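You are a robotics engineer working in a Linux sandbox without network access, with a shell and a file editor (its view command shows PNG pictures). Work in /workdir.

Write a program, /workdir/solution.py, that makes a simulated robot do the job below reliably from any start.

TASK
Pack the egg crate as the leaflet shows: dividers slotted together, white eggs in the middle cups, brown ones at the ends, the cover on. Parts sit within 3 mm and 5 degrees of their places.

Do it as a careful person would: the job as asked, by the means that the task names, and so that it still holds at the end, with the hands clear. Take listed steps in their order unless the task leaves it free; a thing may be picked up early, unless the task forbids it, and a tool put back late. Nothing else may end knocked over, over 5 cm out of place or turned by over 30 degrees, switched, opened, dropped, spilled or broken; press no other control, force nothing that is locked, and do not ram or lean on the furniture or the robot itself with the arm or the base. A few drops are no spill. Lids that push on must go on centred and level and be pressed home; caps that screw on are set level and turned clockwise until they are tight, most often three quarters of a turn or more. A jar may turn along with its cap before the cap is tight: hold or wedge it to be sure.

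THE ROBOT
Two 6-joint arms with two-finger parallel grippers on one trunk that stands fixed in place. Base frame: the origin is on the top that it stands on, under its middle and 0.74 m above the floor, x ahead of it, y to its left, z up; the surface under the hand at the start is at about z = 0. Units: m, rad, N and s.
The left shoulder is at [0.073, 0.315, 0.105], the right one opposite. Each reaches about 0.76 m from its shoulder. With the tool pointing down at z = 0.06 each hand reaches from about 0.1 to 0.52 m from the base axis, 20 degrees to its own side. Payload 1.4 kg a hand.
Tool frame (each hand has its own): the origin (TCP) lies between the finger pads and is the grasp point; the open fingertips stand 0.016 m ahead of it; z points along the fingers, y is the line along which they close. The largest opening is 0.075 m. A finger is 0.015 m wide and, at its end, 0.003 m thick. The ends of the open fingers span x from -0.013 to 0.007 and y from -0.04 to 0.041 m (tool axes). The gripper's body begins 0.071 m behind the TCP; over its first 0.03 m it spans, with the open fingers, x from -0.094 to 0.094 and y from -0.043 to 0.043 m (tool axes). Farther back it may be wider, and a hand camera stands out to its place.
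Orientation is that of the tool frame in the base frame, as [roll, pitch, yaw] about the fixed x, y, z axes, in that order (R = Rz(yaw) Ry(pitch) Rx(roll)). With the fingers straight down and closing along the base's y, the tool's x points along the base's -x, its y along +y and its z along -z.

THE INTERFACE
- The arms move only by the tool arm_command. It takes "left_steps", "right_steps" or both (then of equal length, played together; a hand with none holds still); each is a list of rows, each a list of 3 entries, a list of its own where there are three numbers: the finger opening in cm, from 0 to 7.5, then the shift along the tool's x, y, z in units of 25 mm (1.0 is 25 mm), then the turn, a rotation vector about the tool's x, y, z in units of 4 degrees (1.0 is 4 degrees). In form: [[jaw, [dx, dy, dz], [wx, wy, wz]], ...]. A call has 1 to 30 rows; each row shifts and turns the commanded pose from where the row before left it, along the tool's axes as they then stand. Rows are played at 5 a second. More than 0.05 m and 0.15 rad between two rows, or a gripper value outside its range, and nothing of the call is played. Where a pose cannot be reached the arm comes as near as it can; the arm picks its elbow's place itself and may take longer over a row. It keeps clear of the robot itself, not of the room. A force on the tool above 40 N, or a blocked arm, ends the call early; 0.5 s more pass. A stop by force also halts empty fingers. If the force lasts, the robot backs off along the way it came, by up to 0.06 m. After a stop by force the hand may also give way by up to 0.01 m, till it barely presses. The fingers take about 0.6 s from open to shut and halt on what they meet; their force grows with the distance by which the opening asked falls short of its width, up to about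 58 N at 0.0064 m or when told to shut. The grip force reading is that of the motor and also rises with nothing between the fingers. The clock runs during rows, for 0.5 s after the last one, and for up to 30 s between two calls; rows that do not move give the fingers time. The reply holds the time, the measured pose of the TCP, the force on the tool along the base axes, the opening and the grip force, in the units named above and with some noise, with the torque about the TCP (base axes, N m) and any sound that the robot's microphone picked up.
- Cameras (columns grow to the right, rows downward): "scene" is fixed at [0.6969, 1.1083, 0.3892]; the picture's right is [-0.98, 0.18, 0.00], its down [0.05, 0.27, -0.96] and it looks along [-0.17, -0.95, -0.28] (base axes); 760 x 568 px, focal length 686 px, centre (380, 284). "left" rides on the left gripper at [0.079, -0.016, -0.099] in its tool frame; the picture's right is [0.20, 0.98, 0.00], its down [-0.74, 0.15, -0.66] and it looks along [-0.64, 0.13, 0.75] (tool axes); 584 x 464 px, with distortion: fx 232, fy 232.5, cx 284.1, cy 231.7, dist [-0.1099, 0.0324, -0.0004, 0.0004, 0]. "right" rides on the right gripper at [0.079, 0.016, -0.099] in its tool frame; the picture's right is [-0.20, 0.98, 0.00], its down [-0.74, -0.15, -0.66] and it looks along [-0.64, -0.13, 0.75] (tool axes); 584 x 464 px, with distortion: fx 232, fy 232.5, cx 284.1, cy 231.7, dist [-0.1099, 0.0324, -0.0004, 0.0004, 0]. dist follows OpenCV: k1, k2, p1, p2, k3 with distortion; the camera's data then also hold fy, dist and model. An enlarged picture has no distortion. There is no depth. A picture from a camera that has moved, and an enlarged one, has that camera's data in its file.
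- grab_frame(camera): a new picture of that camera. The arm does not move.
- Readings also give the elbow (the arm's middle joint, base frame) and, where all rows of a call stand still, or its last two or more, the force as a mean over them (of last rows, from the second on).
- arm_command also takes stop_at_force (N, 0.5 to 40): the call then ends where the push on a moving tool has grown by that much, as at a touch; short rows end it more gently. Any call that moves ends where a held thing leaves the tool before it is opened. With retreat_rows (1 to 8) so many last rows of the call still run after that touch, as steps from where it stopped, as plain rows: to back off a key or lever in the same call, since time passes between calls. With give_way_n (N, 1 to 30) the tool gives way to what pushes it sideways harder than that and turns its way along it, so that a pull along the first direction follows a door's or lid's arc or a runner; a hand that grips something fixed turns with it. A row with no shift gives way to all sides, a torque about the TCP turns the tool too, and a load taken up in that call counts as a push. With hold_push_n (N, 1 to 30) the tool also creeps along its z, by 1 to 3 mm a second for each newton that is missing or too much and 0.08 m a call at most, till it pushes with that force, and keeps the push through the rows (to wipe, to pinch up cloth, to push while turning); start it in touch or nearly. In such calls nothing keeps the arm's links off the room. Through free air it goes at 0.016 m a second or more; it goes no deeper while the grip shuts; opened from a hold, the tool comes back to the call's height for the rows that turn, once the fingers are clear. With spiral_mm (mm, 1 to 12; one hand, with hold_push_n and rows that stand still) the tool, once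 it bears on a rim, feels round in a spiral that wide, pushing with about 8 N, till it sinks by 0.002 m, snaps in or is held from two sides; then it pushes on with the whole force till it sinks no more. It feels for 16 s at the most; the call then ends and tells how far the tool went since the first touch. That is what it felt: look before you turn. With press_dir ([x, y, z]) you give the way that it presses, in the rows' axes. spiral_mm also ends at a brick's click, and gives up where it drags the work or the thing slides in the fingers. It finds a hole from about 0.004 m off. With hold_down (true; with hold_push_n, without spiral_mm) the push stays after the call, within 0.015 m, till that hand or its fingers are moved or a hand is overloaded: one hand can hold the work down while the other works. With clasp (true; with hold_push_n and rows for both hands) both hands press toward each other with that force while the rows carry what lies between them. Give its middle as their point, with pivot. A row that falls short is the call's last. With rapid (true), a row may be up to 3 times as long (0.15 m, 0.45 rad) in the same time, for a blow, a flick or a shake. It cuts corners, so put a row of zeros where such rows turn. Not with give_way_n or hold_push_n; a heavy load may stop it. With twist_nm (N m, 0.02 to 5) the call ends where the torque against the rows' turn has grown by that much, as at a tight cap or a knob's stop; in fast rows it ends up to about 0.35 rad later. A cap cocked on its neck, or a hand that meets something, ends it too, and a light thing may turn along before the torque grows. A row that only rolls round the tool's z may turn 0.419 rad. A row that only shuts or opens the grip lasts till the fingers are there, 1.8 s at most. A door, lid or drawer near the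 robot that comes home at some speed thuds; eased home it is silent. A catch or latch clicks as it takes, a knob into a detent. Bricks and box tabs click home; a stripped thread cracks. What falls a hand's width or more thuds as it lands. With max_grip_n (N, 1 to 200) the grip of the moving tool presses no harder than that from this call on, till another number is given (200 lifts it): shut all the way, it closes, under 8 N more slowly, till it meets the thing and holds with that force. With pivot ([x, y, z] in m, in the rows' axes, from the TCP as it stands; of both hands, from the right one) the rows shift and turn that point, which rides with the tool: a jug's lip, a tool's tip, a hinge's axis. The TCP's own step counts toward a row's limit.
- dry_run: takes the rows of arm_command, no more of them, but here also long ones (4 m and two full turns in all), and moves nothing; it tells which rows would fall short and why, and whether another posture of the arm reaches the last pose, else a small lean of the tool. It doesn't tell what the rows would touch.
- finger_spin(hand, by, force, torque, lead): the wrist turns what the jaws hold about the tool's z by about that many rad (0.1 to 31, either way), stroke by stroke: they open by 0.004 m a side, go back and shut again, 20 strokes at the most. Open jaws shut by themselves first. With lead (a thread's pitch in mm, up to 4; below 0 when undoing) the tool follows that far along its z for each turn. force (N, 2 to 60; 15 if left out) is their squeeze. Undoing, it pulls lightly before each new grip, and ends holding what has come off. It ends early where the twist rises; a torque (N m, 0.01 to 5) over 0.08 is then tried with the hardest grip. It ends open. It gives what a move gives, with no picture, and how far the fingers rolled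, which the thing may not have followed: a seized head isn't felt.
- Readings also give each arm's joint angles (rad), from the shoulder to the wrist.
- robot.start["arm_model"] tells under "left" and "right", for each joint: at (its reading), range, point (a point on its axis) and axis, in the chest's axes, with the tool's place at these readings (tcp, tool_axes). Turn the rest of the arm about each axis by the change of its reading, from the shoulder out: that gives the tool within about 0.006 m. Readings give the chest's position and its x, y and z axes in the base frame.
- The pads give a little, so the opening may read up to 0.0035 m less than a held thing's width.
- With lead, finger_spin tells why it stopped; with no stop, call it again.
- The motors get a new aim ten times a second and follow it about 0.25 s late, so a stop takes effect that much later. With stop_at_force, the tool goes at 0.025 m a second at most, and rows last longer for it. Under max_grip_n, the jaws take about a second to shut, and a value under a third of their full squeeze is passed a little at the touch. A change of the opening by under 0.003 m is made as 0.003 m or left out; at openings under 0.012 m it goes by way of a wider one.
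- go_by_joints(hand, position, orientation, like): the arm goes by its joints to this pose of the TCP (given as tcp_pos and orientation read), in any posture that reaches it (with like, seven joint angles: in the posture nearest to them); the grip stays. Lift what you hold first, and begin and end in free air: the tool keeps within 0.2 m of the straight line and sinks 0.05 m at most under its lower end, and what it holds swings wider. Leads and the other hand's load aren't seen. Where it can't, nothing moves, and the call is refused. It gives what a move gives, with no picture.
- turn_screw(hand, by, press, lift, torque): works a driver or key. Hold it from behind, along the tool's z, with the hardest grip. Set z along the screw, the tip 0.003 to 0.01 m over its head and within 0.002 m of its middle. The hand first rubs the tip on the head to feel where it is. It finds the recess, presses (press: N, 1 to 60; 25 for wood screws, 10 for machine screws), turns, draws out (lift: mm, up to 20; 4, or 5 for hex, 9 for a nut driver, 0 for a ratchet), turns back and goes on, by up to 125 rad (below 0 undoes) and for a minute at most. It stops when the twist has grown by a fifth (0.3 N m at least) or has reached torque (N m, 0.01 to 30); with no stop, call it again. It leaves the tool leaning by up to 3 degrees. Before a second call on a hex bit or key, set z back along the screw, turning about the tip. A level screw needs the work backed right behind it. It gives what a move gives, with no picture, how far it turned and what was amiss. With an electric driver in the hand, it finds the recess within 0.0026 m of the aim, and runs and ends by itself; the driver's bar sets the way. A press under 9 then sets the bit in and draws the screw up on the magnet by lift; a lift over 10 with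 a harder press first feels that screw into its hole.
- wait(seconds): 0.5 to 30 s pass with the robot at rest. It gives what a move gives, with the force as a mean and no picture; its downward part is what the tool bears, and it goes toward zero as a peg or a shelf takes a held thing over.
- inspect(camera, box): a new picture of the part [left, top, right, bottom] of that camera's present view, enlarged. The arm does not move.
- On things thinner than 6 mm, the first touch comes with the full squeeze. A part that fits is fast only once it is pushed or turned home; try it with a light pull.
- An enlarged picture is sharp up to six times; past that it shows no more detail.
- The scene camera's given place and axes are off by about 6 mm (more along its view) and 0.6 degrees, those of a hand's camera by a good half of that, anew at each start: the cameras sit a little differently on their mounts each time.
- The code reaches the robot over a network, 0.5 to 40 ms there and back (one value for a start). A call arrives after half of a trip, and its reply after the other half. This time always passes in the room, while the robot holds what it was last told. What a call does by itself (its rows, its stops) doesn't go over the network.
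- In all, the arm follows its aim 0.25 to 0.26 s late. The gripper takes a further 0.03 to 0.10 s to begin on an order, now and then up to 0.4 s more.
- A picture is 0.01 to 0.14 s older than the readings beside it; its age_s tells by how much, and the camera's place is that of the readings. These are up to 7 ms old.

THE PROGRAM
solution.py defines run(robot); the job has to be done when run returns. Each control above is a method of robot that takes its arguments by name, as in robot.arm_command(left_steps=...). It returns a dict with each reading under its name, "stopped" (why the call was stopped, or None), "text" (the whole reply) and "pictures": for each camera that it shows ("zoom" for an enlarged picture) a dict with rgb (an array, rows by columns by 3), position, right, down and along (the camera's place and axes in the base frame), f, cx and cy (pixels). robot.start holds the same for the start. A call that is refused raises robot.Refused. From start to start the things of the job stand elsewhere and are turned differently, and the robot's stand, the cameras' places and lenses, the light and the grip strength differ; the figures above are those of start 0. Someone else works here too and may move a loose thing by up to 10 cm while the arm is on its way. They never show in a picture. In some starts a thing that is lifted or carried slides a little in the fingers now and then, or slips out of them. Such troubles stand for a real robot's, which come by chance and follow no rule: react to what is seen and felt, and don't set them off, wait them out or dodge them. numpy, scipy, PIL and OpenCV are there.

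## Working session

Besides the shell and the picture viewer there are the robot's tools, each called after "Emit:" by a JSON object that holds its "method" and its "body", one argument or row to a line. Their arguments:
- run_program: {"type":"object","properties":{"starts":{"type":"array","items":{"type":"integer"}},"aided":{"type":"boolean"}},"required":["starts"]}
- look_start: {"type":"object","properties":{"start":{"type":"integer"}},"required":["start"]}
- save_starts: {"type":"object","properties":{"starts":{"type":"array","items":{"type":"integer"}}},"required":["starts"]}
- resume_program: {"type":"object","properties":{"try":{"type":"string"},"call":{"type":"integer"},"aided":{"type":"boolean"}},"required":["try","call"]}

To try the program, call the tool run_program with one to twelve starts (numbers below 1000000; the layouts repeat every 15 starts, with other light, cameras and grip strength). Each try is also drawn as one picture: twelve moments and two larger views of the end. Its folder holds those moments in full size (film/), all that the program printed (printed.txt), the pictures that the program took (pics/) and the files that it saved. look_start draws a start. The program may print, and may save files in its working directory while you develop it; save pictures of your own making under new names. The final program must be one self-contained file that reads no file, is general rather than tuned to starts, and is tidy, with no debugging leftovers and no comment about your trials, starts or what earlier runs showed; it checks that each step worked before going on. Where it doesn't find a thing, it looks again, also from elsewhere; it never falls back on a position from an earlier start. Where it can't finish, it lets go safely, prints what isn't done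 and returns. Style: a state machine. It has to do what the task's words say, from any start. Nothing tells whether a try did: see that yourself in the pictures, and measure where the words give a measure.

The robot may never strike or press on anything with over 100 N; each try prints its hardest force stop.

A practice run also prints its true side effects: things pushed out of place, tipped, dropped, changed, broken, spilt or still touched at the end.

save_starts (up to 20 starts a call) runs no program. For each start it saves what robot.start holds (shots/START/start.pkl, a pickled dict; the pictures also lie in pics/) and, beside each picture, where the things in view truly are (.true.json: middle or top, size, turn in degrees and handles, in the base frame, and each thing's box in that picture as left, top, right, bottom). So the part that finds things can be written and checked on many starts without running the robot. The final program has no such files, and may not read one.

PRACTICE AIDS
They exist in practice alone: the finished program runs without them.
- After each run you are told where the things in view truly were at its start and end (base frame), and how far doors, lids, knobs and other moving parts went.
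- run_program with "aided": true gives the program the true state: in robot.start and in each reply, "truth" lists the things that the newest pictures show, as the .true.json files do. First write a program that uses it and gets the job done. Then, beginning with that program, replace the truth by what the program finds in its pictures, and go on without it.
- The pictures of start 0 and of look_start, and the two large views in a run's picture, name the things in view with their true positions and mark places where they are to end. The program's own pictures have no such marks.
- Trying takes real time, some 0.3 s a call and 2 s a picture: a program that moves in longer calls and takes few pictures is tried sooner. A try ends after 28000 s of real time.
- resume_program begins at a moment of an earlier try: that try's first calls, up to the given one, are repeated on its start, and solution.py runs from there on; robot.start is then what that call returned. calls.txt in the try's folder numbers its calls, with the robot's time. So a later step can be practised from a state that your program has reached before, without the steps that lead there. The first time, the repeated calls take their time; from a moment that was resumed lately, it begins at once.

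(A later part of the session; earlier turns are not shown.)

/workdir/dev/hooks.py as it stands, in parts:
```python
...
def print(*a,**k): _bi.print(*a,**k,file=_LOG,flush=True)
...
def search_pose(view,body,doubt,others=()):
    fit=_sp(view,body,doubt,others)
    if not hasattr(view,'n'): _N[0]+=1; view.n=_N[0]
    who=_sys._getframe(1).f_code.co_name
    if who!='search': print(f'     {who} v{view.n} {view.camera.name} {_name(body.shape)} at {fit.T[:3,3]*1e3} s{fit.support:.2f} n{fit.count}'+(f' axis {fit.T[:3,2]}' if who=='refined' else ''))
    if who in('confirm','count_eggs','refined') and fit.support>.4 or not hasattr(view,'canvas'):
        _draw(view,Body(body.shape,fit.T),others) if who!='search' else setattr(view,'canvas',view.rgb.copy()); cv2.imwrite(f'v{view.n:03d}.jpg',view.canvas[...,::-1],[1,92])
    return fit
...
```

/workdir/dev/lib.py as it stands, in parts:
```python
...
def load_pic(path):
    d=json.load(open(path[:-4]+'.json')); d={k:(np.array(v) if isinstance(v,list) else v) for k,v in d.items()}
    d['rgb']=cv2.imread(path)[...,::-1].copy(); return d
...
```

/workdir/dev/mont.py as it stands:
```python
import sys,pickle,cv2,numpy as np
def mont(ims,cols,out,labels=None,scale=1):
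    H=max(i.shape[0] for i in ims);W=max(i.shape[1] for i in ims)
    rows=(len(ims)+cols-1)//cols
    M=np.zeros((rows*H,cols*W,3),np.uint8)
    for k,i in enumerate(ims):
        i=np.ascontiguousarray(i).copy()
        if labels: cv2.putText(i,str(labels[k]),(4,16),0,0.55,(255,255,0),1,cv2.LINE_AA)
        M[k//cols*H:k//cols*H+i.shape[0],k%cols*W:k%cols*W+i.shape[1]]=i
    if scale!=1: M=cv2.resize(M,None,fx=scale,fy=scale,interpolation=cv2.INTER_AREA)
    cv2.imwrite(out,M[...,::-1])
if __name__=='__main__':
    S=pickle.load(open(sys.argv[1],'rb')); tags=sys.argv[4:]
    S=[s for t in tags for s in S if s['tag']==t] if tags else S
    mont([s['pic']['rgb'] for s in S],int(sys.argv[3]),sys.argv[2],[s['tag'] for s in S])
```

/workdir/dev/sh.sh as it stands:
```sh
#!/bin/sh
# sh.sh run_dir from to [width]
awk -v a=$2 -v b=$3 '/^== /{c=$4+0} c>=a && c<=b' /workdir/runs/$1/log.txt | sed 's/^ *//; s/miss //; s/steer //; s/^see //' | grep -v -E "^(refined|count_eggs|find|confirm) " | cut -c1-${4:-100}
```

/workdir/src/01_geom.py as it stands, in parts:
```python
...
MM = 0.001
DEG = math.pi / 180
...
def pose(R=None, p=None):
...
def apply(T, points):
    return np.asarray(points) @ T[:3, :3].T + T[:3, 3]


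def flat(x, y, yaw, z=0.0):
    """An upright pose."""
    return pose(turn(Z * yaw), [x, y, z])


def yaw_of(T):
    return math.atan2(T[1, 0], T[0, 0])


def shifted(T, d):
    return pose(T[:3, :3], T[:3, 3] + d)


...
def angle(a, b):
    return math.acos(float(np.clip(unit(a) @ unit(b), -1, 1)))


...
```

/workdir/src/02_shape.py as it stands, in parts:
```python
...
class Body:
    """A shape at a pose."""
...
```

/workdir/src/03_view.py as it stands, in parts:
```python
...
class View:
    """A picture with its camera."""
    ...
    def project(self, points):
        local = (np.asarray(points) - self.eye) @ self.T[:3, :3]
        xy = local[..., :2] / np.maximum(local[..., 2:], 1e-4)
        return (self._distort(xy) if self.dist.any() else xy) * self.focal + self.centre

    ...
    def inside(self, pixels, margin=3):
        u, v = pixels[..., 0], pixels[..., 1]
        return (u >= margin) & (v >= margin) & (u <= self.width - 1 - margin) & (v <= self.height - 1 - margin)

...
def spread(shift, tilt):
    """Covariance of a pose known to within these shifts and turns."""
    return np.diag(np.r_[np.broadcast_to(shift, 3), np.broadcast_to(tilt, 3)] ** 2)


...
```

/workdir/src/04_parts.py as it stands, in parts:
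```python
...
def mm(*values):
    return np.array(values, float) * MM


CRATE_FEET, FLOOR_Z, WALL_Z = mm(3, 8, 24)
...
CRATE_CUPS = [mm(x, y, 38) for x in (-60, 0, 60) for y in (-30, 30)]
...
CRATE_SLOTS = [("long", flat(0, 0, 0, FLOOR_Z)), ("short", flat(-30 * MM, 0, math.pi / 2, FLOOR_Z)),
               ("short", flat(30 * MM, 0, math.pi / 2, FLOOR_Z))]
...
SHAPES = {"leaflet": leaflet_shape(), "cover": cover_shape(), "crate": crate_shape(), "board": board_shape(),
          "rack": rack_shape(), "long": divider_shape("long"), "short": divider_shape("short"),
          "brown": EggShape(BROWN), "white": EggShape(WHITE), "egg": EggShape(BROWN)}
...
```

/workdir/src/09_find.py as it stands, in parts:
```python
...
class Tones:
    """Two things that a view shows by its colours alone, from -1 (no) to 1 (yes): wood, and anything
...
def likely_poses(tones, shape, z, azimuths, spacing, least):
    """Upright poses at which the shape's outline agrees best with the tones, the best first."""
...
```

View /workdir/v/a.png

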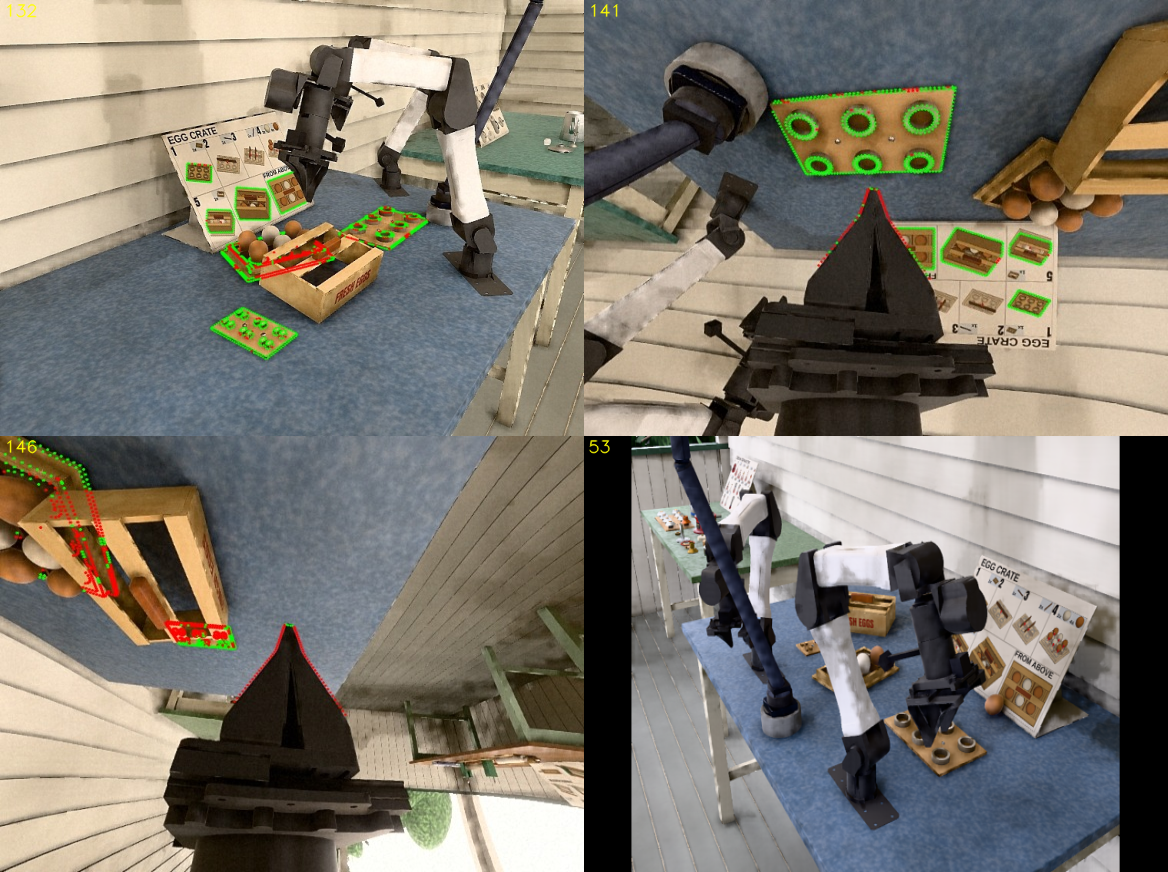

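```bash
cd /workdir && cat src/09_find.py; sed -n '/^def search_pose/,$p' src/03_view.py; cat dev/fake.py | head -60
```

```text
# ---------------------------------------------------------------- finding things anywhere

WOODEN = (WOOD, FLOOR, TEAK, HANDLE)
UNSEEN = -0.3


def table_points(spacing):
    """A grid over the table within reach of the arms."""
    points = np.array([(x, y, 0) for x in np.arange(-0.25, 1.0, spacing) for y in np.arange(-0.9, 1.1, spacing)])
    return points[np.min([np.linalg.norm(points - shoulder(side), axis=1) for side in SIDES.values()], 0) < 0.9]


class Tones:
    """Two things that a view shows by its colours alone, from -1 (no) to 1 (yes): wood, and anything
    bright that isn't the table. Where known bodies stand, both say little."""

    def __init__(self, view, known):
        u, v = np.meshgrid(np.arange(1, view.width, 3), np.arange(1, view.height, 3))
        rays = view.rays(np.c_[u.ravel(), v.ravel()])
        taken = np.isfinite(cast_all(known, view.eye, rays)[0]).reshape(u.shape)
        taken = cv2.resize(taken.astype(np.uint8), (view.width, view.height), interpolation=cv2.INTER_NEAREST)
        self.free = cv2.dilate(taken, np.ones((5, 5))) == 0
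        colour = view.smooth(0.7)
        ground = view.project(table_points(30 * MM))
        ground = np.round(ground[view.inside(ground)]).astype(int)
        seen = colour[ground[:, 1], ground[:, 0]] if len(ground) else COLOURS[:1]
        cool = seen[:, 1] + seen[:, 2]
        self.view, self.table = view, np.median(seen[cool <= np.quantile(cool, 0.35)], axis=0)
        self.warmth, light = (colour - self.table)[..., 1:].sum(2), colour[..., 0] - self.table[0]
        solid = np.minimum((self.warmth - 0.2) / 0.08, (light + 0.65) / 0.15)
        tones = np.clip(np.dstack([(self.warmth - 0.65) / 0.15, solid]), -1, 1)
        self.image = np.where(self.free[..., None], tones, UNSEEN).astype(np.float32)

    def at(self, points):
        pixels = self.view.project(points)
        return np.where(self.view.inside(pixels, 0)[..., None], sample(self.image, pixels), UNSEEN)

    def shell(self, kind, points):
        """How much these points over a wooden thing show the colour of such an egg rather than that of the wood."""
        pixels = self.view.project(points)
        colours, warmth = sample(self.view.smooth(1.0), pixels), sample(self.warmth, pixels)
        shown = self.view.inside(pixels) * sample(self.free.astype(np.float32), pixels)
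        wood = colours[(shown > 0.5) & (warmth > 0.68)]
        if len(wood) < 500:
            return 0 * shown
        light, red, green = np.moveaxis(colours - np.median(wood, axis=0), -1, 0)
        tone = (red - green / 4 - 0.055) / 0.04 if kind == "brown" else np.minimum(-red - green - 0.3, light + 0.1) / 0.1
        return np.clip(np.minimum(tone, (warmth - 0.15) / 0.08), -1, 1) * shown

    def bare(self, points):
        """Which of these points show as bare table."""
        pixels = self.view.project(points)
        plain = (self.free & (np.abs(self.warmth) < 0.18)).astype(np.float32)
        return self.view.inside(pixels) & (sample(plain, pixels) > 0.5)


@functools.lru_cache(maxsize=2000)
def pattern(shape, azimuth, elevation):
    """Points on and just around a shape as seen from one side, with weights for their tones."""
    middle = (shape.corners.min(0) + shape.corners.max(0)) / 2
    axes = turn(Z * azimuth) @ turn(-Y * elevation)
    eye, span = middle + 0.6 * axes[:, 0], np.abs((shape.corners - middle) @ axes).max(0)
    pitch = np.clip(math.sqrt(span[1] * span[2]) / 6, 7 * MM, 18 * MM)
    a, b = np.meshgrid(*(np.arange(-half - 1.5 * pitch, half + 2 * pitch, pitch) for half in span[1:]))
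    rays = unit(middle + a.reshape(-1, 1) * axes[:, 1] + b.reshape(-1, 1) * axes[:, 2] - eye)
    dist, _, surface = shape.cast(eye, rays)
    hit = np.isfinite(dist)
    egg, paper = isinstance(shape, EggShape), hit & (surface == PAPER)
    on = hit & (np.isin(surface, WOODEN) | egg)
    near = cv2.dilate((hit & ~paper).reshape(a.shape).astype(np.uint8), np.ones((3, 3))).ravel() > 0
    around = near & (~hit | paper)
    wanted = np.where(paper[:, None], (-1, 0.3), (0, -1) if egg else (-0.65, -0.35))
    weights = np.outer(on, (not egg, egg)) / max(on.sum(), 20) + around[:, None] * wanted / max(around.sum(), 20)
    return (eye + rays * np.where(hit, dist, 0.6)[:, None])[on | around], weights[on | around] / 2


def likely_poses(tones, shape, z, azimuths, spacing, least):
    """Upright poses at which the shape's outline agrees best with the tones, the best first."""
    view = tones.view
    places = table_points(spacing) + Z * z
    middle = Z * (shape.corners[:, 2].min() + shape.corners[:, 2].max()) / 2
    size = np.ptp(shape.corners[:, 0]) / 4
    probes = places[:, None] + middle + size * np.array([0 * X, X, -X, Y, -Y, -Z / 2])
    places = places[(tones.at(probes)[..., int(isinstance(shape, EggShape))] > 0).sum(1) >= 2]
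    toward = view.eye - places - middle
    bearing = np.arctan2(toward[:, 1], toward[:, 0])
    level = np.round(np.arcsin(unit(toward)[:, 2]) / (12 * DEG)).clip(1, 7)
    scores = np.zeros((len(places), len(azimuths)))
    for step, (k, azimuth) in itertools.product(set(level), enumerate(azimuths)):
        points, weights = pattern(shape, azimuth, step * 12 * DEG)
        for part in np.array_split(np.flatnonzero(level == step), len(places) // 20000 + 1):
            if len(part) and len(points):
                turned = points @ turn(np.outer(bearing[part] - azimuth, Z)).swapaxes(1, 2)
                scores[part, k] = (tones.at(turned + places[part, None]) * weights).sum((1, 2))
    found = []
    for i, k in zip(*np.unravel_index(np.argsort(-scores, axis=None)[:600], scores.shape)):
        T = flat(*places[i, :2], bearing[i] - azimuths[k], z)
        if scores[i, k] > least and all(np.linalg.norm(T[:3, 3] - U[:3, 3]) > 1.5 * size or abs(math.remainder(
                yaw_of(T) - yaw_of(U), azimuths[-1] + azimuths[0])) > 0.6 for _, U in found):
            found.append((scores[i, k], T))
    return found
def search_pose(view, body, doubt, others=()):
    """Finds the body anywhere within its doubt: tries poses from coarse to fine, then fits the edges."""
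    root, size = np.linalg.cholesky(doubt), pixel_doubt(view, body, doubt)
    starts, width, blur = np.zeros((1, 6)), 1.6, float(np.clip(size / 3, 1.5, 8))
    while size * width > 2.5:
        count = len(DRAWS) // len(starts) * len(starts)
        draws = np.repeat(starts, count // len(starts), 0) + DRAWS[:count] * width
        scores = edge_scores(view, body, draws @ root.T, others, round(blur, 1)) - 0.001 * (draws ** 2).sum(1)
        width, blur, starts = width * 0.3, max(blur * 0.55, 1.2), []
        for k in np.argsort(-scores)[:150]:
            if len(starts) < 5 and all(np.linalg.norm(draws[k] - other) > 2 * width for other in starts):
                starts.append(draws[k])
        starts = np.array(starts)
    best = None
    for start in starts[:2]:
        fit = fit_pose(view, Body(body.shape, nudged(body.T, root @ start)), 2 * doubt, others, anchor=body.T)
        best = fit if best is None or fit.count > best.count else best
        if best.support > 0.85:
            break
    return best
exec(open('/workdir/dev/lib.py').read())
class Fake:
    class Refused(Exception): pass
    def __init__(s,n): s.start=load_start(n)
    def grab_frame(s,camera): return s.start
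def fake_world(n,packed=False):
    r=Fake(n); w=World(r); T=r.start['truth']
    def get(k): return [t for t in T if k in t['name']]
    for th,k,z in((w.crate,'egg crate',CRATE_FEET),(w.cover,'crate cover',0),(w.leaflet,'leaflet',0)):
        if get(k): th.put(Table,truth_T(get(k)[0],z),resting(1e-3,.01))
    if get('leaflet'): pass
    L,S=get('long div'),get('short div')
    if L and len(S)==2:
        mid=min(S,key=lambda s:np.linalg.norm(np.subtract(s['centre'],L[0]['centre'])))
        d=np.subtract(L[0]['centre'],mid['centre']); w.rack.put(Table,flat(*mid['centre'][:2],math.atan2(d[1],d[0])-math.pi/2),resting(1e-3,.01))
    E=get('hen'); on=[e for e in E if abs(e['centre'][2]-.038)<.002]
    best=None
    for c in BOARD_CUPS:
        B=flat(*on[0]['centre'][:2],on[0]['yaw']*DEG)@pose(p=-c*(1,1,0))
        k=sum(min(np.linalg.norm(apply(B,c2)-e['centre']) for c2 in BOARD_CUPS)<.004 for e in on)
        if best is None or k>best[0]: best=(k,B)
    w.board.put(Table,best[1],resting(1e-3,.01))
    w.things=[t for t in w.things if t.name!='egg']
    if packed:
        for t,g in zip(w.named('long','short'),w.goals): w.seat(t,g,g.offset)
    if packed==2:
        for g in w.goals[3:9]: w.seat(w.add(g.kind),g,g.offset)
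    else:
        for e in E:
            t=w.add(e['name'].split()[0])
            if e in on:
                c=min(w.cups,key=lambda c:np.linalg.norm(c.T[:3,3]-e['centre'])); w.seat(t,c,c.offset)
            else: t.put(Table,pose(turn(Z*e['yaw']*DEG)@turn(Y*e['tilt']*DEG),e['centre']),resting(1e-3,.01))
    return w
def hname(h): return [k for k,v in globals().items() if v is h and k.startswith('BY')][0]
def show(p):
    if not p: return 'None'
    T=p.thing.T@p.hold
    return f"{p.arm.name} {hname(p.handling)} c{p.cost:.2f} tilt {angle(T[:3,2],-Z)/DEG:.0f} hold {p.hold[:3,3]*1e3} -> {p.place.kind} {p.place.T[:2,3]*1e3} {yaw_of(p.place.T)/DEG:.0f}"
```

```bash
cd /workdir && sh dev/sh.sh 054_start48 0 0 >/dev/null; awk '/^== search/{n++} n==1' runs/055_start53/log.txt | grep refined | awk '{print $2,$3,$4,$6,$7,$8,$9,$10}' | sort -k1,1V -s | awk '{k=$1" "$2" "$3; if(k!=p)print; p=k}' | head -30; ls runs/055_start53/pics | head -5; sed -n 1,30p dev/lib.py | cut -c1-200
```

```text
v16 right brown [ 251.84 -388.85 21.02] s0.80
v65 right brown [ 252.7 -392.83 25.2 ]
v66 right brown [ 267.93 -408.76 2.07] s0.44
000_left.json
000_left.png
000_right.json
000_right.png
000_scene.json
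import glob,pickle,json,sys,time
for _f in sorted(glob.glob('/workdir/src/[01]*.py')):
    exec(compile(open(_f).read(),_f,'exec'))
sys.path.insert(0,'/workdir/dev')
from mont import mont
np.set_printoptions(precision=3,suppress=True,linewidth=170)
def load_shots(run): return {s['tag']:s for s in pickle.load(open(glob.glob(f'/workdir/runs/{run:03d}_*/shots.pkl')[0],'rb'))}
def draw(view,bodies,k=1,others=(),crop=None,found=True):
    im=cv2.resize(view.rgb,None,fx=k,fy=k,interpolation=cv2.INTER_CUBIC) if k!=1 else view.rgb.copy()
    for b in bodies:
        e=Edges(view,b,[o for o in list(bodies)+list(others) if o is not b])
        if not len(e): continue
        px=view.project(apply(b.T,e.points)); f,m=e.search(b.T,1.5,0.6)
        for p,q,mm in zip(px,f,m):
            ok=mm>0.4 and np.linalg.norm(p-q)<1.05
            c=(p+0.5)*k-0.5
            cv2.circle(im,(int(c[0]*16),int(c[1]*16)),14,(0,255,0) if ok else (255,0,0),-1,cv2.LINE_AA,4)
    if crop: im=im[crop[1]*k:crop[3]*k,crop[0]*k:crop[2]*k]
    return im
def truth_T(th,z=0): return flat(th['centre'][0],th['centre'][1],th['yaw']*DEG,z)
def fmt(d): return f'{np.round(d[:3]*1e3,1)}mm {np.round(d[3:]/DEG,2)}deg'
def calibrate(make,par,items,prior,fixed=(),rounds=4,others=lambda it:(),verbose=True):
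    """items: list of dict(view,T). Bundle-adjust shape parameters."""
    names=[k for k in par if k not in fixed]
    for rnd in range(rounds):
        sh=make(**par); shs=[make(**{**par,k:par[k]+0.002}) for k in names]
        n=len(names); H=np.eye(n)/3**2; g=np.zeros(n)
        for it in items:
            v=it['view']
            f=fit_pose([v],Body(sh,it['T']),prior,others(it),reaches=(4,2,1.5) if rnd<2 else (2,1.5)); it['T']=T=f.T; it['fit']=f
```

```bash
cd /workdir && sed -n '/^class Table/,$p' src/06_map.py; sed -n '/^def edge_scores/,/^def search_pose/p' src/03_view.py; grep -n "^DRAWS" src/*; cat dev/drop.py; grep -n "def load_pic" -A8 dev/lib.py; grep -n "^def cast_all" -A16 src/02_shape.py
```

```text
class Table:
    """The frame of the things that stand by themselves."""
    T, estimates, known = np.eye(4), [], True


def resting(shift, yaw):
    """Doubt about a thing that stands flat."""
    return spread([shift, shift, 0.3 * MM], [0.1 * DEG, 0.1 * DEG, yaw])


class Place:
    """A slot, a cup or another seat on a holder, and the kind of thing that it takes."""

    def __init__(self, holder, kind, offset):
        self.holder, self.kind, self.offset = holder, kind, offset

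    @property
    def T(self):
        return self.holder.T @ self.offset


class Thing:
    """A part of the scene. Its estimate is its pose on its `holder`: the table, another thing or a hand."""

    def __init__(self, chart, name):
        self.chart, self.name, self.holder, self.place, self.found = chart, name, Table, None, False
        self.estimate = chart.add(np.eye(4), np.eye(6))

    @property
    def shape(self):
        return SHAPES[self.name]

    @property
    def known(self):
        return self.found and self.holder.known

    @property
    def offset(self):
        return self.estimate.value

    @property
    def T(self):
        return self.holder.T @ self.offset

    @property
    def estimates(self):
        return [self.estimate, *self.holder.estimates]

    @property
    def at(self):
        return self.T[:3, 3]

    def body(self):
        return Body(self.shape, self.T)

    def put(self, holder, T, doubt, place=None):
        """Starts afresh from pose T on that holder, with the doubt along the holder's axes."""
        self.holder, self.estimate.value, self.place, self.found = holder, T, place, True
        self.chart.fade(self.estimate, 0, doubt)

    def loosen(self, doubt):
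        """Adds doubt given along the base axes."""
        self.chart.fade(self.estimate, 1, turned(doubt, self.holder.T[:3, :3].T))


class SceneCamera:
    """The fixed camera, which sits a little off its given place."""

    def __init__(self, robot, chart):
        self.name, self.whole = "scene", View(robot.start["pictures"]["scene"])
        self.estimates = [chart.add(self.whole.T, turned(spread(mm(6, 6, 9), 0.6 * DEG), self.whole.T))]

    @property
    def T(self):
        return self.estimates[0].value

    def took(self, view):
        view.camera, view.T = self, self.T
        return view
def edge_scores(view, body, moves, others, blur):
    """How well the body's edges agree with the view after each of these shifts and turns."""
    edges = Edges(view, body, others, side=max(1.3, blur))
    if len(edges) < 8:
        return np.zeros(len(moves))
    pick = slice(None, None, len(edges) // 260 + 1)
    image = view.smooth(blur)
    slopes = [cv2.Sobel(image, cv2.CV_32F, dx, 1 - dx, scale=blur / 3) for dx in (1, 0)]
    arms = edges.points[pick] @ body.T[:3, :3].T
    across, step = edges.across[pick], edges.step[pick]
    pixels = view.project(arms @ turn(moves[:, 3:]).swapaxes(1, 2) + body.at + moves[:, None, :3])
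    weights = (step * CHANNEL_WEIGHT / np.maximum((step ** 2).sum(1, keepdims=True), 0.015)).astype(np.float32)
    response = sum((sample(slope, pixels) * weights).sum(2) * across[:, k] for k, slope in enumerate(slopes))
    return (np.clip(response / 0.5, -0.3, 1) * view.inside(pixels)).mean(1)


def pixel_doubt(view, body, doubt):
    """How many pixels the body's corners may lie off where they are expected."""
    moves = DRAWS[:24] @ np.linalg.cholesky(doubt).T
    arms = body.shape.corners[::len(body.shape.corners) // 12 + 1] @ body.T[:3, :3].T
    pixels = view.project(arms @ turn(moves[:, 3:]).swapaxes(1, 2) + body.at + moves[:, None, :3])
    return float(np.median(np.linalg.norm(pixels.std(0), axis=1)))


def search_pose(view, body, doubt, others=()):
src/03_view.py:5:DRAWS = np.random.default_rng(0).normal(size=(1500, 6))

# injected drops
_lift=Hands.lift; _rng=np.random.default_rng(int(_tm.time()*1000)%100000); DROPS=dict(kinds=('white','brown'),p=0.45,most=6,n=0); CAP[0]=1200
def _dropping(self,arm,height):
    if arm.load is None or arm.load.name not in DROPS['kinds'] or _rng.random()>DROPS['p'] or DROPS['n']>=DROPS['most'] or _sys._getframe(1).f_code.co_name!='take': return _lift(self,arm,height)
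    DROPS['n']+=1; h=_rng.uniform(42,59)*MM; goal=arm.hovering(arm.T,height+10*MM)[0]; d=gap(arm.read,arm.read_for(goal)); start=arm.aim
    side=np.r_[_rng.normal(size=2)*3*MM,0,0,0,0]
    aims=[nudged(start,(d+side)*s) for s in eased(8)]; aims+=aims[-1:]*2; rows=[]
    for aim in aims:
        s=inv(arm.aim)@aim; up=aim[2,3]-start[2,3]
        rows.append([(arm.width+12*MM)*100 if up>h else 0,(s[:3,3]/ROW_SHIFT).tolist(),(turn_vector(s[:3,:3])/ROW_TURN).tolist()]); arm.aim=aim
    arm.jaw=arm.width+12*MM
    r=arm.robot.arm_command(**{arm.name+'_steps':rows}); arm.take(r); arm.aim=arm.read if r['stopped'] else arm.aim
    print('   DROP'); raise Setback(f'injected {DROPS["n"]}')
Hands.lift=_dropping
44:def load_pic(path):
45-    d=json.load(open(path[:-4]+'.json')); d={k:(np.array(v) if isinstance(v,list) else v) for k,v in d.items()}
46-    d['rgb']=cv2.imread(path)[...,::-1].copy(); return d
47-def reading(r,h): return pose(Rotation.from_euler('xyz',r[h+'_orientation']).as_matrix(),r[h+'_tcp_pos'])
48-def load_start(s):
49-    d=pickle.load(open(f'/workdir/shots/{s}/start.pkl','rb'))
50-    d['truth']=json.load(open(f'/workdir/shots/{s}/pics/000_scene.true.json'))['things']; return d
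51-def render(view,bodies,step=2):
52-    u,v=np.meshgrid(np.arange(0,view.width,step),np.arange(0,view.height,step)); px=np.c_[u.ravel(),v.ravel()]
188:def cast_all(bodies, eye, rays):
189-    """First hits among the bodies: distance, normal, surface and the body's index (-1: the table)."""
190-    dist, normal = np.full(len(rays), np.inf), np.tile(Z, (len(rays), 1))
191-    surface, index = np.full(len(rays), TABLE), np.full(len(rays), -1)
192-    for k, body in enumerate(bodies):
193-        near = body.near_rays(eye, rays)
194-        if len(near):
195-            d, n, s = body.cast(eye, rays[near])
196-            first = d < dist[near]
197-            hit = near[first]
198-            dist[hit], normal[hit], surface[hit], index[hit] = d[first], n[first], s[first], k
199-    return dist, normal, surface, index
```

```bash
cd /workdir && ls runs/055_start57/pics | awk -F_ '{print $1"_"$2}' | grep png | sed -n '125,175p' | tr '\n' ' '; sed -n 452,458p runs/055_start57/calls.txt; cat > dev/t21.py <<'E'
exec(open('/workdir/dev/lib.py').read())
import re
d='/workdir/runs/055_start57/pics/'
fs=sorted(glob.glob(d+'*.png'))
fs=[f for f in fs if 'zoom' not in f]
crate=flat(0.486,0.180,22*DEG,CRATE_FEET)
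others=[Body(SHAPES['crate'],crate)]+[Body(SHAPES[k],crate@T) for k,T in CRATE_SLOTS]+[Body(SHAPES['brown'],crate@pose(p=c)) for c in CRATE_CUPS]
LEAN=spread(mm(15,15,10),np.array([8,8,8])*DEG)
k0=int(sys.argv[1]); n=0
for f in fs:
    if int(f.split('/')[-1].split('_')[0])<k0: continue
    v=View(load_pic(f)); n+=1
    if n>12: break
    if not v.inside(v.project(np.array([.404,.334,.06])),20): continue
    t=time.time(); tones=Tones(v,others); c=likely_poses(tones,SHAPES['cover'],0,tuple((np.arange(15)+.5)*12*DEG),15*MM,0.2)[:4]
    print(f.split('/')[-1],[(round(s,2),(T[:2,3]*1e3).round().tolist(),round(yaw_of(T)/DEG%180)) for s,T in c])
    for T in [T for _,T in c]+[flat(.404+x,.334+y,(45+a)*DEG) for x,y,a in((0.03,0,10),(-.02,.02,-10),(0,-.03,0),(.04,.04,0))]:
        fit=search_pose(v,Body(SHAPES['cover'],shifted(T,Z*10*MM)),LEAN,others)
        print(f'    s{fit.support:.2f} n{fit.count} {apply(fit.T,mm(0,0,46))*1e3} tilt {angle(fit.T[:3,2],Z)/DEG:.0f} yaw {yaw_of(fit.T)/DEG%180:.0f}',end=';')
    print(f'\n  {time.time()-t:.1f}s')
E
```

```text
386_zoom.png 389_zoom.png 393_left.png 397_left.png 403_left.png 406_left.png 408_zoom.png 411_left.png 417_left.png 421_zoom.png 424_zoom.png 427_left.png 430_left.png 431_scene.png 434_left.png 438_left.png 444_left.png 445_scene.png 446_zoom.png 449_left.png 452_left.png 453_scene.png 456_left.png 460_left.png 466_left.png 469_left.png 472_zoom.png 473_left.png 477_left.png 484_left.png 487_left.png 490_left.png 496_left.png 499_left.png 500_zoom.png 501_scene.png 502_zoom.png 503_zoom.png 504_zoom.png 505_zoom.png 510_left.png 511_zoom.png 512_zoom.png 513_zoom.png 516_left.png 517_zoom.png 518_zoom.png 522_right.png 523_zoom.png 526_left.png 527_zoom.png 452 595.2 s grab_frame
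453 595.9 s dry_run
454 598.2 s arm_command
455 598.2 s grab_frame
456 600.5 s inspect
457 600.9 s grab_frame
458 602.3 s inspect
```

```bash
cd /workdir && python3 dev/t21.py 499 2>&1 | cut -c1-900
```

```text
1002_right.png [(np.float64(0.68), [365.0, 435.0], 74), (np.float64(0.56), [380.0, 390.0], 35), (np.float64(0.53), [395.0, 405.0], 154), (np.float64(0.47), [335.0, 405.0], 111)]
    s0.19 n117 [365.436 444.655  42.838] tilt 17 yaw 77;    s0.57 n314 [376.541 353.06   67.455] tilt 9 yaw 48;    s0.30 n116 [392.913 427.674  41.042] tilt 13 yaw 165;    s0.26 n107 [355.54  381.768  52.115] tilt 20 yaw 105;    s0.36 n112 [412.695 383.572  65.001] tilt 8 yaw 58;    s0.57 n314 [376.116 352.098  67.648] tilt 9 yaw 48;    s0.57 n314 [375.124 349.717  68.239] tilt 9 yaw 48;    s0.57 n315 [376.808 353.653  67.362] tilt 9 yaw 48;
  2.0s
1007_left.png [(np.float64(0.32), [425.0, 300.0], 7), (np.float64(0.29), [395.0, 270.0], 122), (np.float64(0.24), [350.0, 345.0], 126), (np.float64(0.24), [395.0, 345.0], 52)]
    s0.21 n122 [432.588 314.253  37.832] tilt 24 yaw 26;    s0.16 n83 [392.601 273.705  63.898] tilt 9 yaw 120;    s0.14 n80 [376.265 295.528  61.664] tilt 15 yaw 131;    s0.29 n207 [400.157 337.932  63.867] tilt 10 yaw 45;    s0.31 n228 [402.15  337.452  64.499] tilt 11 yaw 44;    s0.32 n230 [402.109 337.44   64.55 ] tilt 11 yaw 44;    s0.32 n229 [401.988 337.411  64.312] tilt 11 yaw 44;    s0.32 n231 [402.103 337.464  64.516] tilt 11 yaw 44;
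  2.8s
1018_right.png [(np.float64(0.39), [110.0, 1095.0], 9), (np.float64(0.37), [410.0, 1095.0], 21), (np.float64(0.36), [410.0, 1095.0], 93), (np.float64(0.35), [80.0, 1095.0], 94)]
    s0.11 n80 [ 146.986 1073.1     27.394] tilt 22 yaw 19;    s0.04 n34 [ 417.993 1060.537   18.258] tilt 21 yaw 42;    s0.08 n60 [ 447.657 1064.944   33.41 ] tilt 25 yaw 114;    s0.04 n36 [  38.838 1059.711   24.758] tilt 32 yaw 109;    s0.11 n63 [434.762 355.346  65.714] tilt 8 yaw 39;    s0.17 n47 [370.635 392.066  52.717] tilt 17 yaw 34;    s0.06 n30 [387.57  348.22   72.387] tilt 21 yaw 33;    s0.11 n38 [397.177 401.027  59.896] tilt 14 yaw 47;
  2.0s
1037_scene.png [(np.float64(0.48), [395.0, 330.0], 37), (np.float64(0.45), [260.0, 150.0], 43), (np.float64(0.43), [260.0, 165.0], 151), (np.float64(0.39), [260.0, 135.0], 8)]
    s0.70 n473 [405.175 344.987  58.852] tilt 11 yaw 45;    s0.22 n83 [245.583 174.845  53.828] tilt 17 yaw 39;    s0.28 n96 [295.049 143.948  35.415] tilt 20 yaw 137;    s0.18 n101 [288.983 132.411  39.948] tilt 12 yaw 27;    s0.69 n472 [405.187 345.029  58.869] tilt 11 yaw 45;    s0.70 n473 [405.174 345.057  58.894] tilt 11 yaw 45;    s0.69 n471 [405.128 344.853  58.786] tilt 11 yaw 45;    s0.69 n471 [405.227 345.329  59.028] tilt 11 yaw 45;
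  2.6s
1045_left.png [(np.float64(0.44), [440.0, 345.0], 44), (np.float64(0.39), [545.0, 405.0], 132), (np.float64(0.38), [545.0, 375.0], 68), (np.float64(0.37), [500.0, -150.0], 42)]
    s0.65 n531 [412.174 336.482  70.014] tilt 12 yaw 44;    s0.29 n207 [555.371 402.579  13.315] tilt 8 yaw 133;    s0.14 n109 [552.574 392.66   21.943] tilt 12 yaw 34;    s0.25 n105 [ 509.659 -140.718   39.661] tilt 5 yaw 53;    s0.66 n537 [412.166 336.481  70.024] tilt 12 yaw 44;    s0.59 n486 [408.055 336.873  71.9  ] tilt 13 yaw 43;    s0.67 n548 [411.901 336.454  70.214] tilt 12 yaw 44;    s0.67 n549 [412.066 336.506  70.081] tilt 12 yaw 44;
  2.6s
1058_right.png [(np.float64(0.58), [395.0, 390.0], 45), (np.float64(0.58), [365.0, 375.0], 143), (np.float64(0.57), [365.0, 375.0], 179), (np.float64(0.53), [395.0, 375.0], 105)]
    s0.64 n404 [370.55  357.698  59.066] tilt 10 yaw 47;    s0.30 n148 [351.182 382.343  47.603] tilt 16 yaw 131;    s0.53 n342 [368.583 358.044  57.006] tilt 9 yaw 46;    s0.30 n137 [363.128 405.802  35.03 ] tilt 24 yaw 114;    s0.39 n78 [400.05  390.686  58.707] tilt 14 yaw 63;    s0.64 n403 [369.921 356.358  59.687] tilt 10 yaw 48;    s0.64 n401 [369.831 356.227  59.588] tilt 10 yaw 48;    s0.64 n404 [370.827 358.125  58.956] tilt 10 yaw 47;
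  2.1s
```

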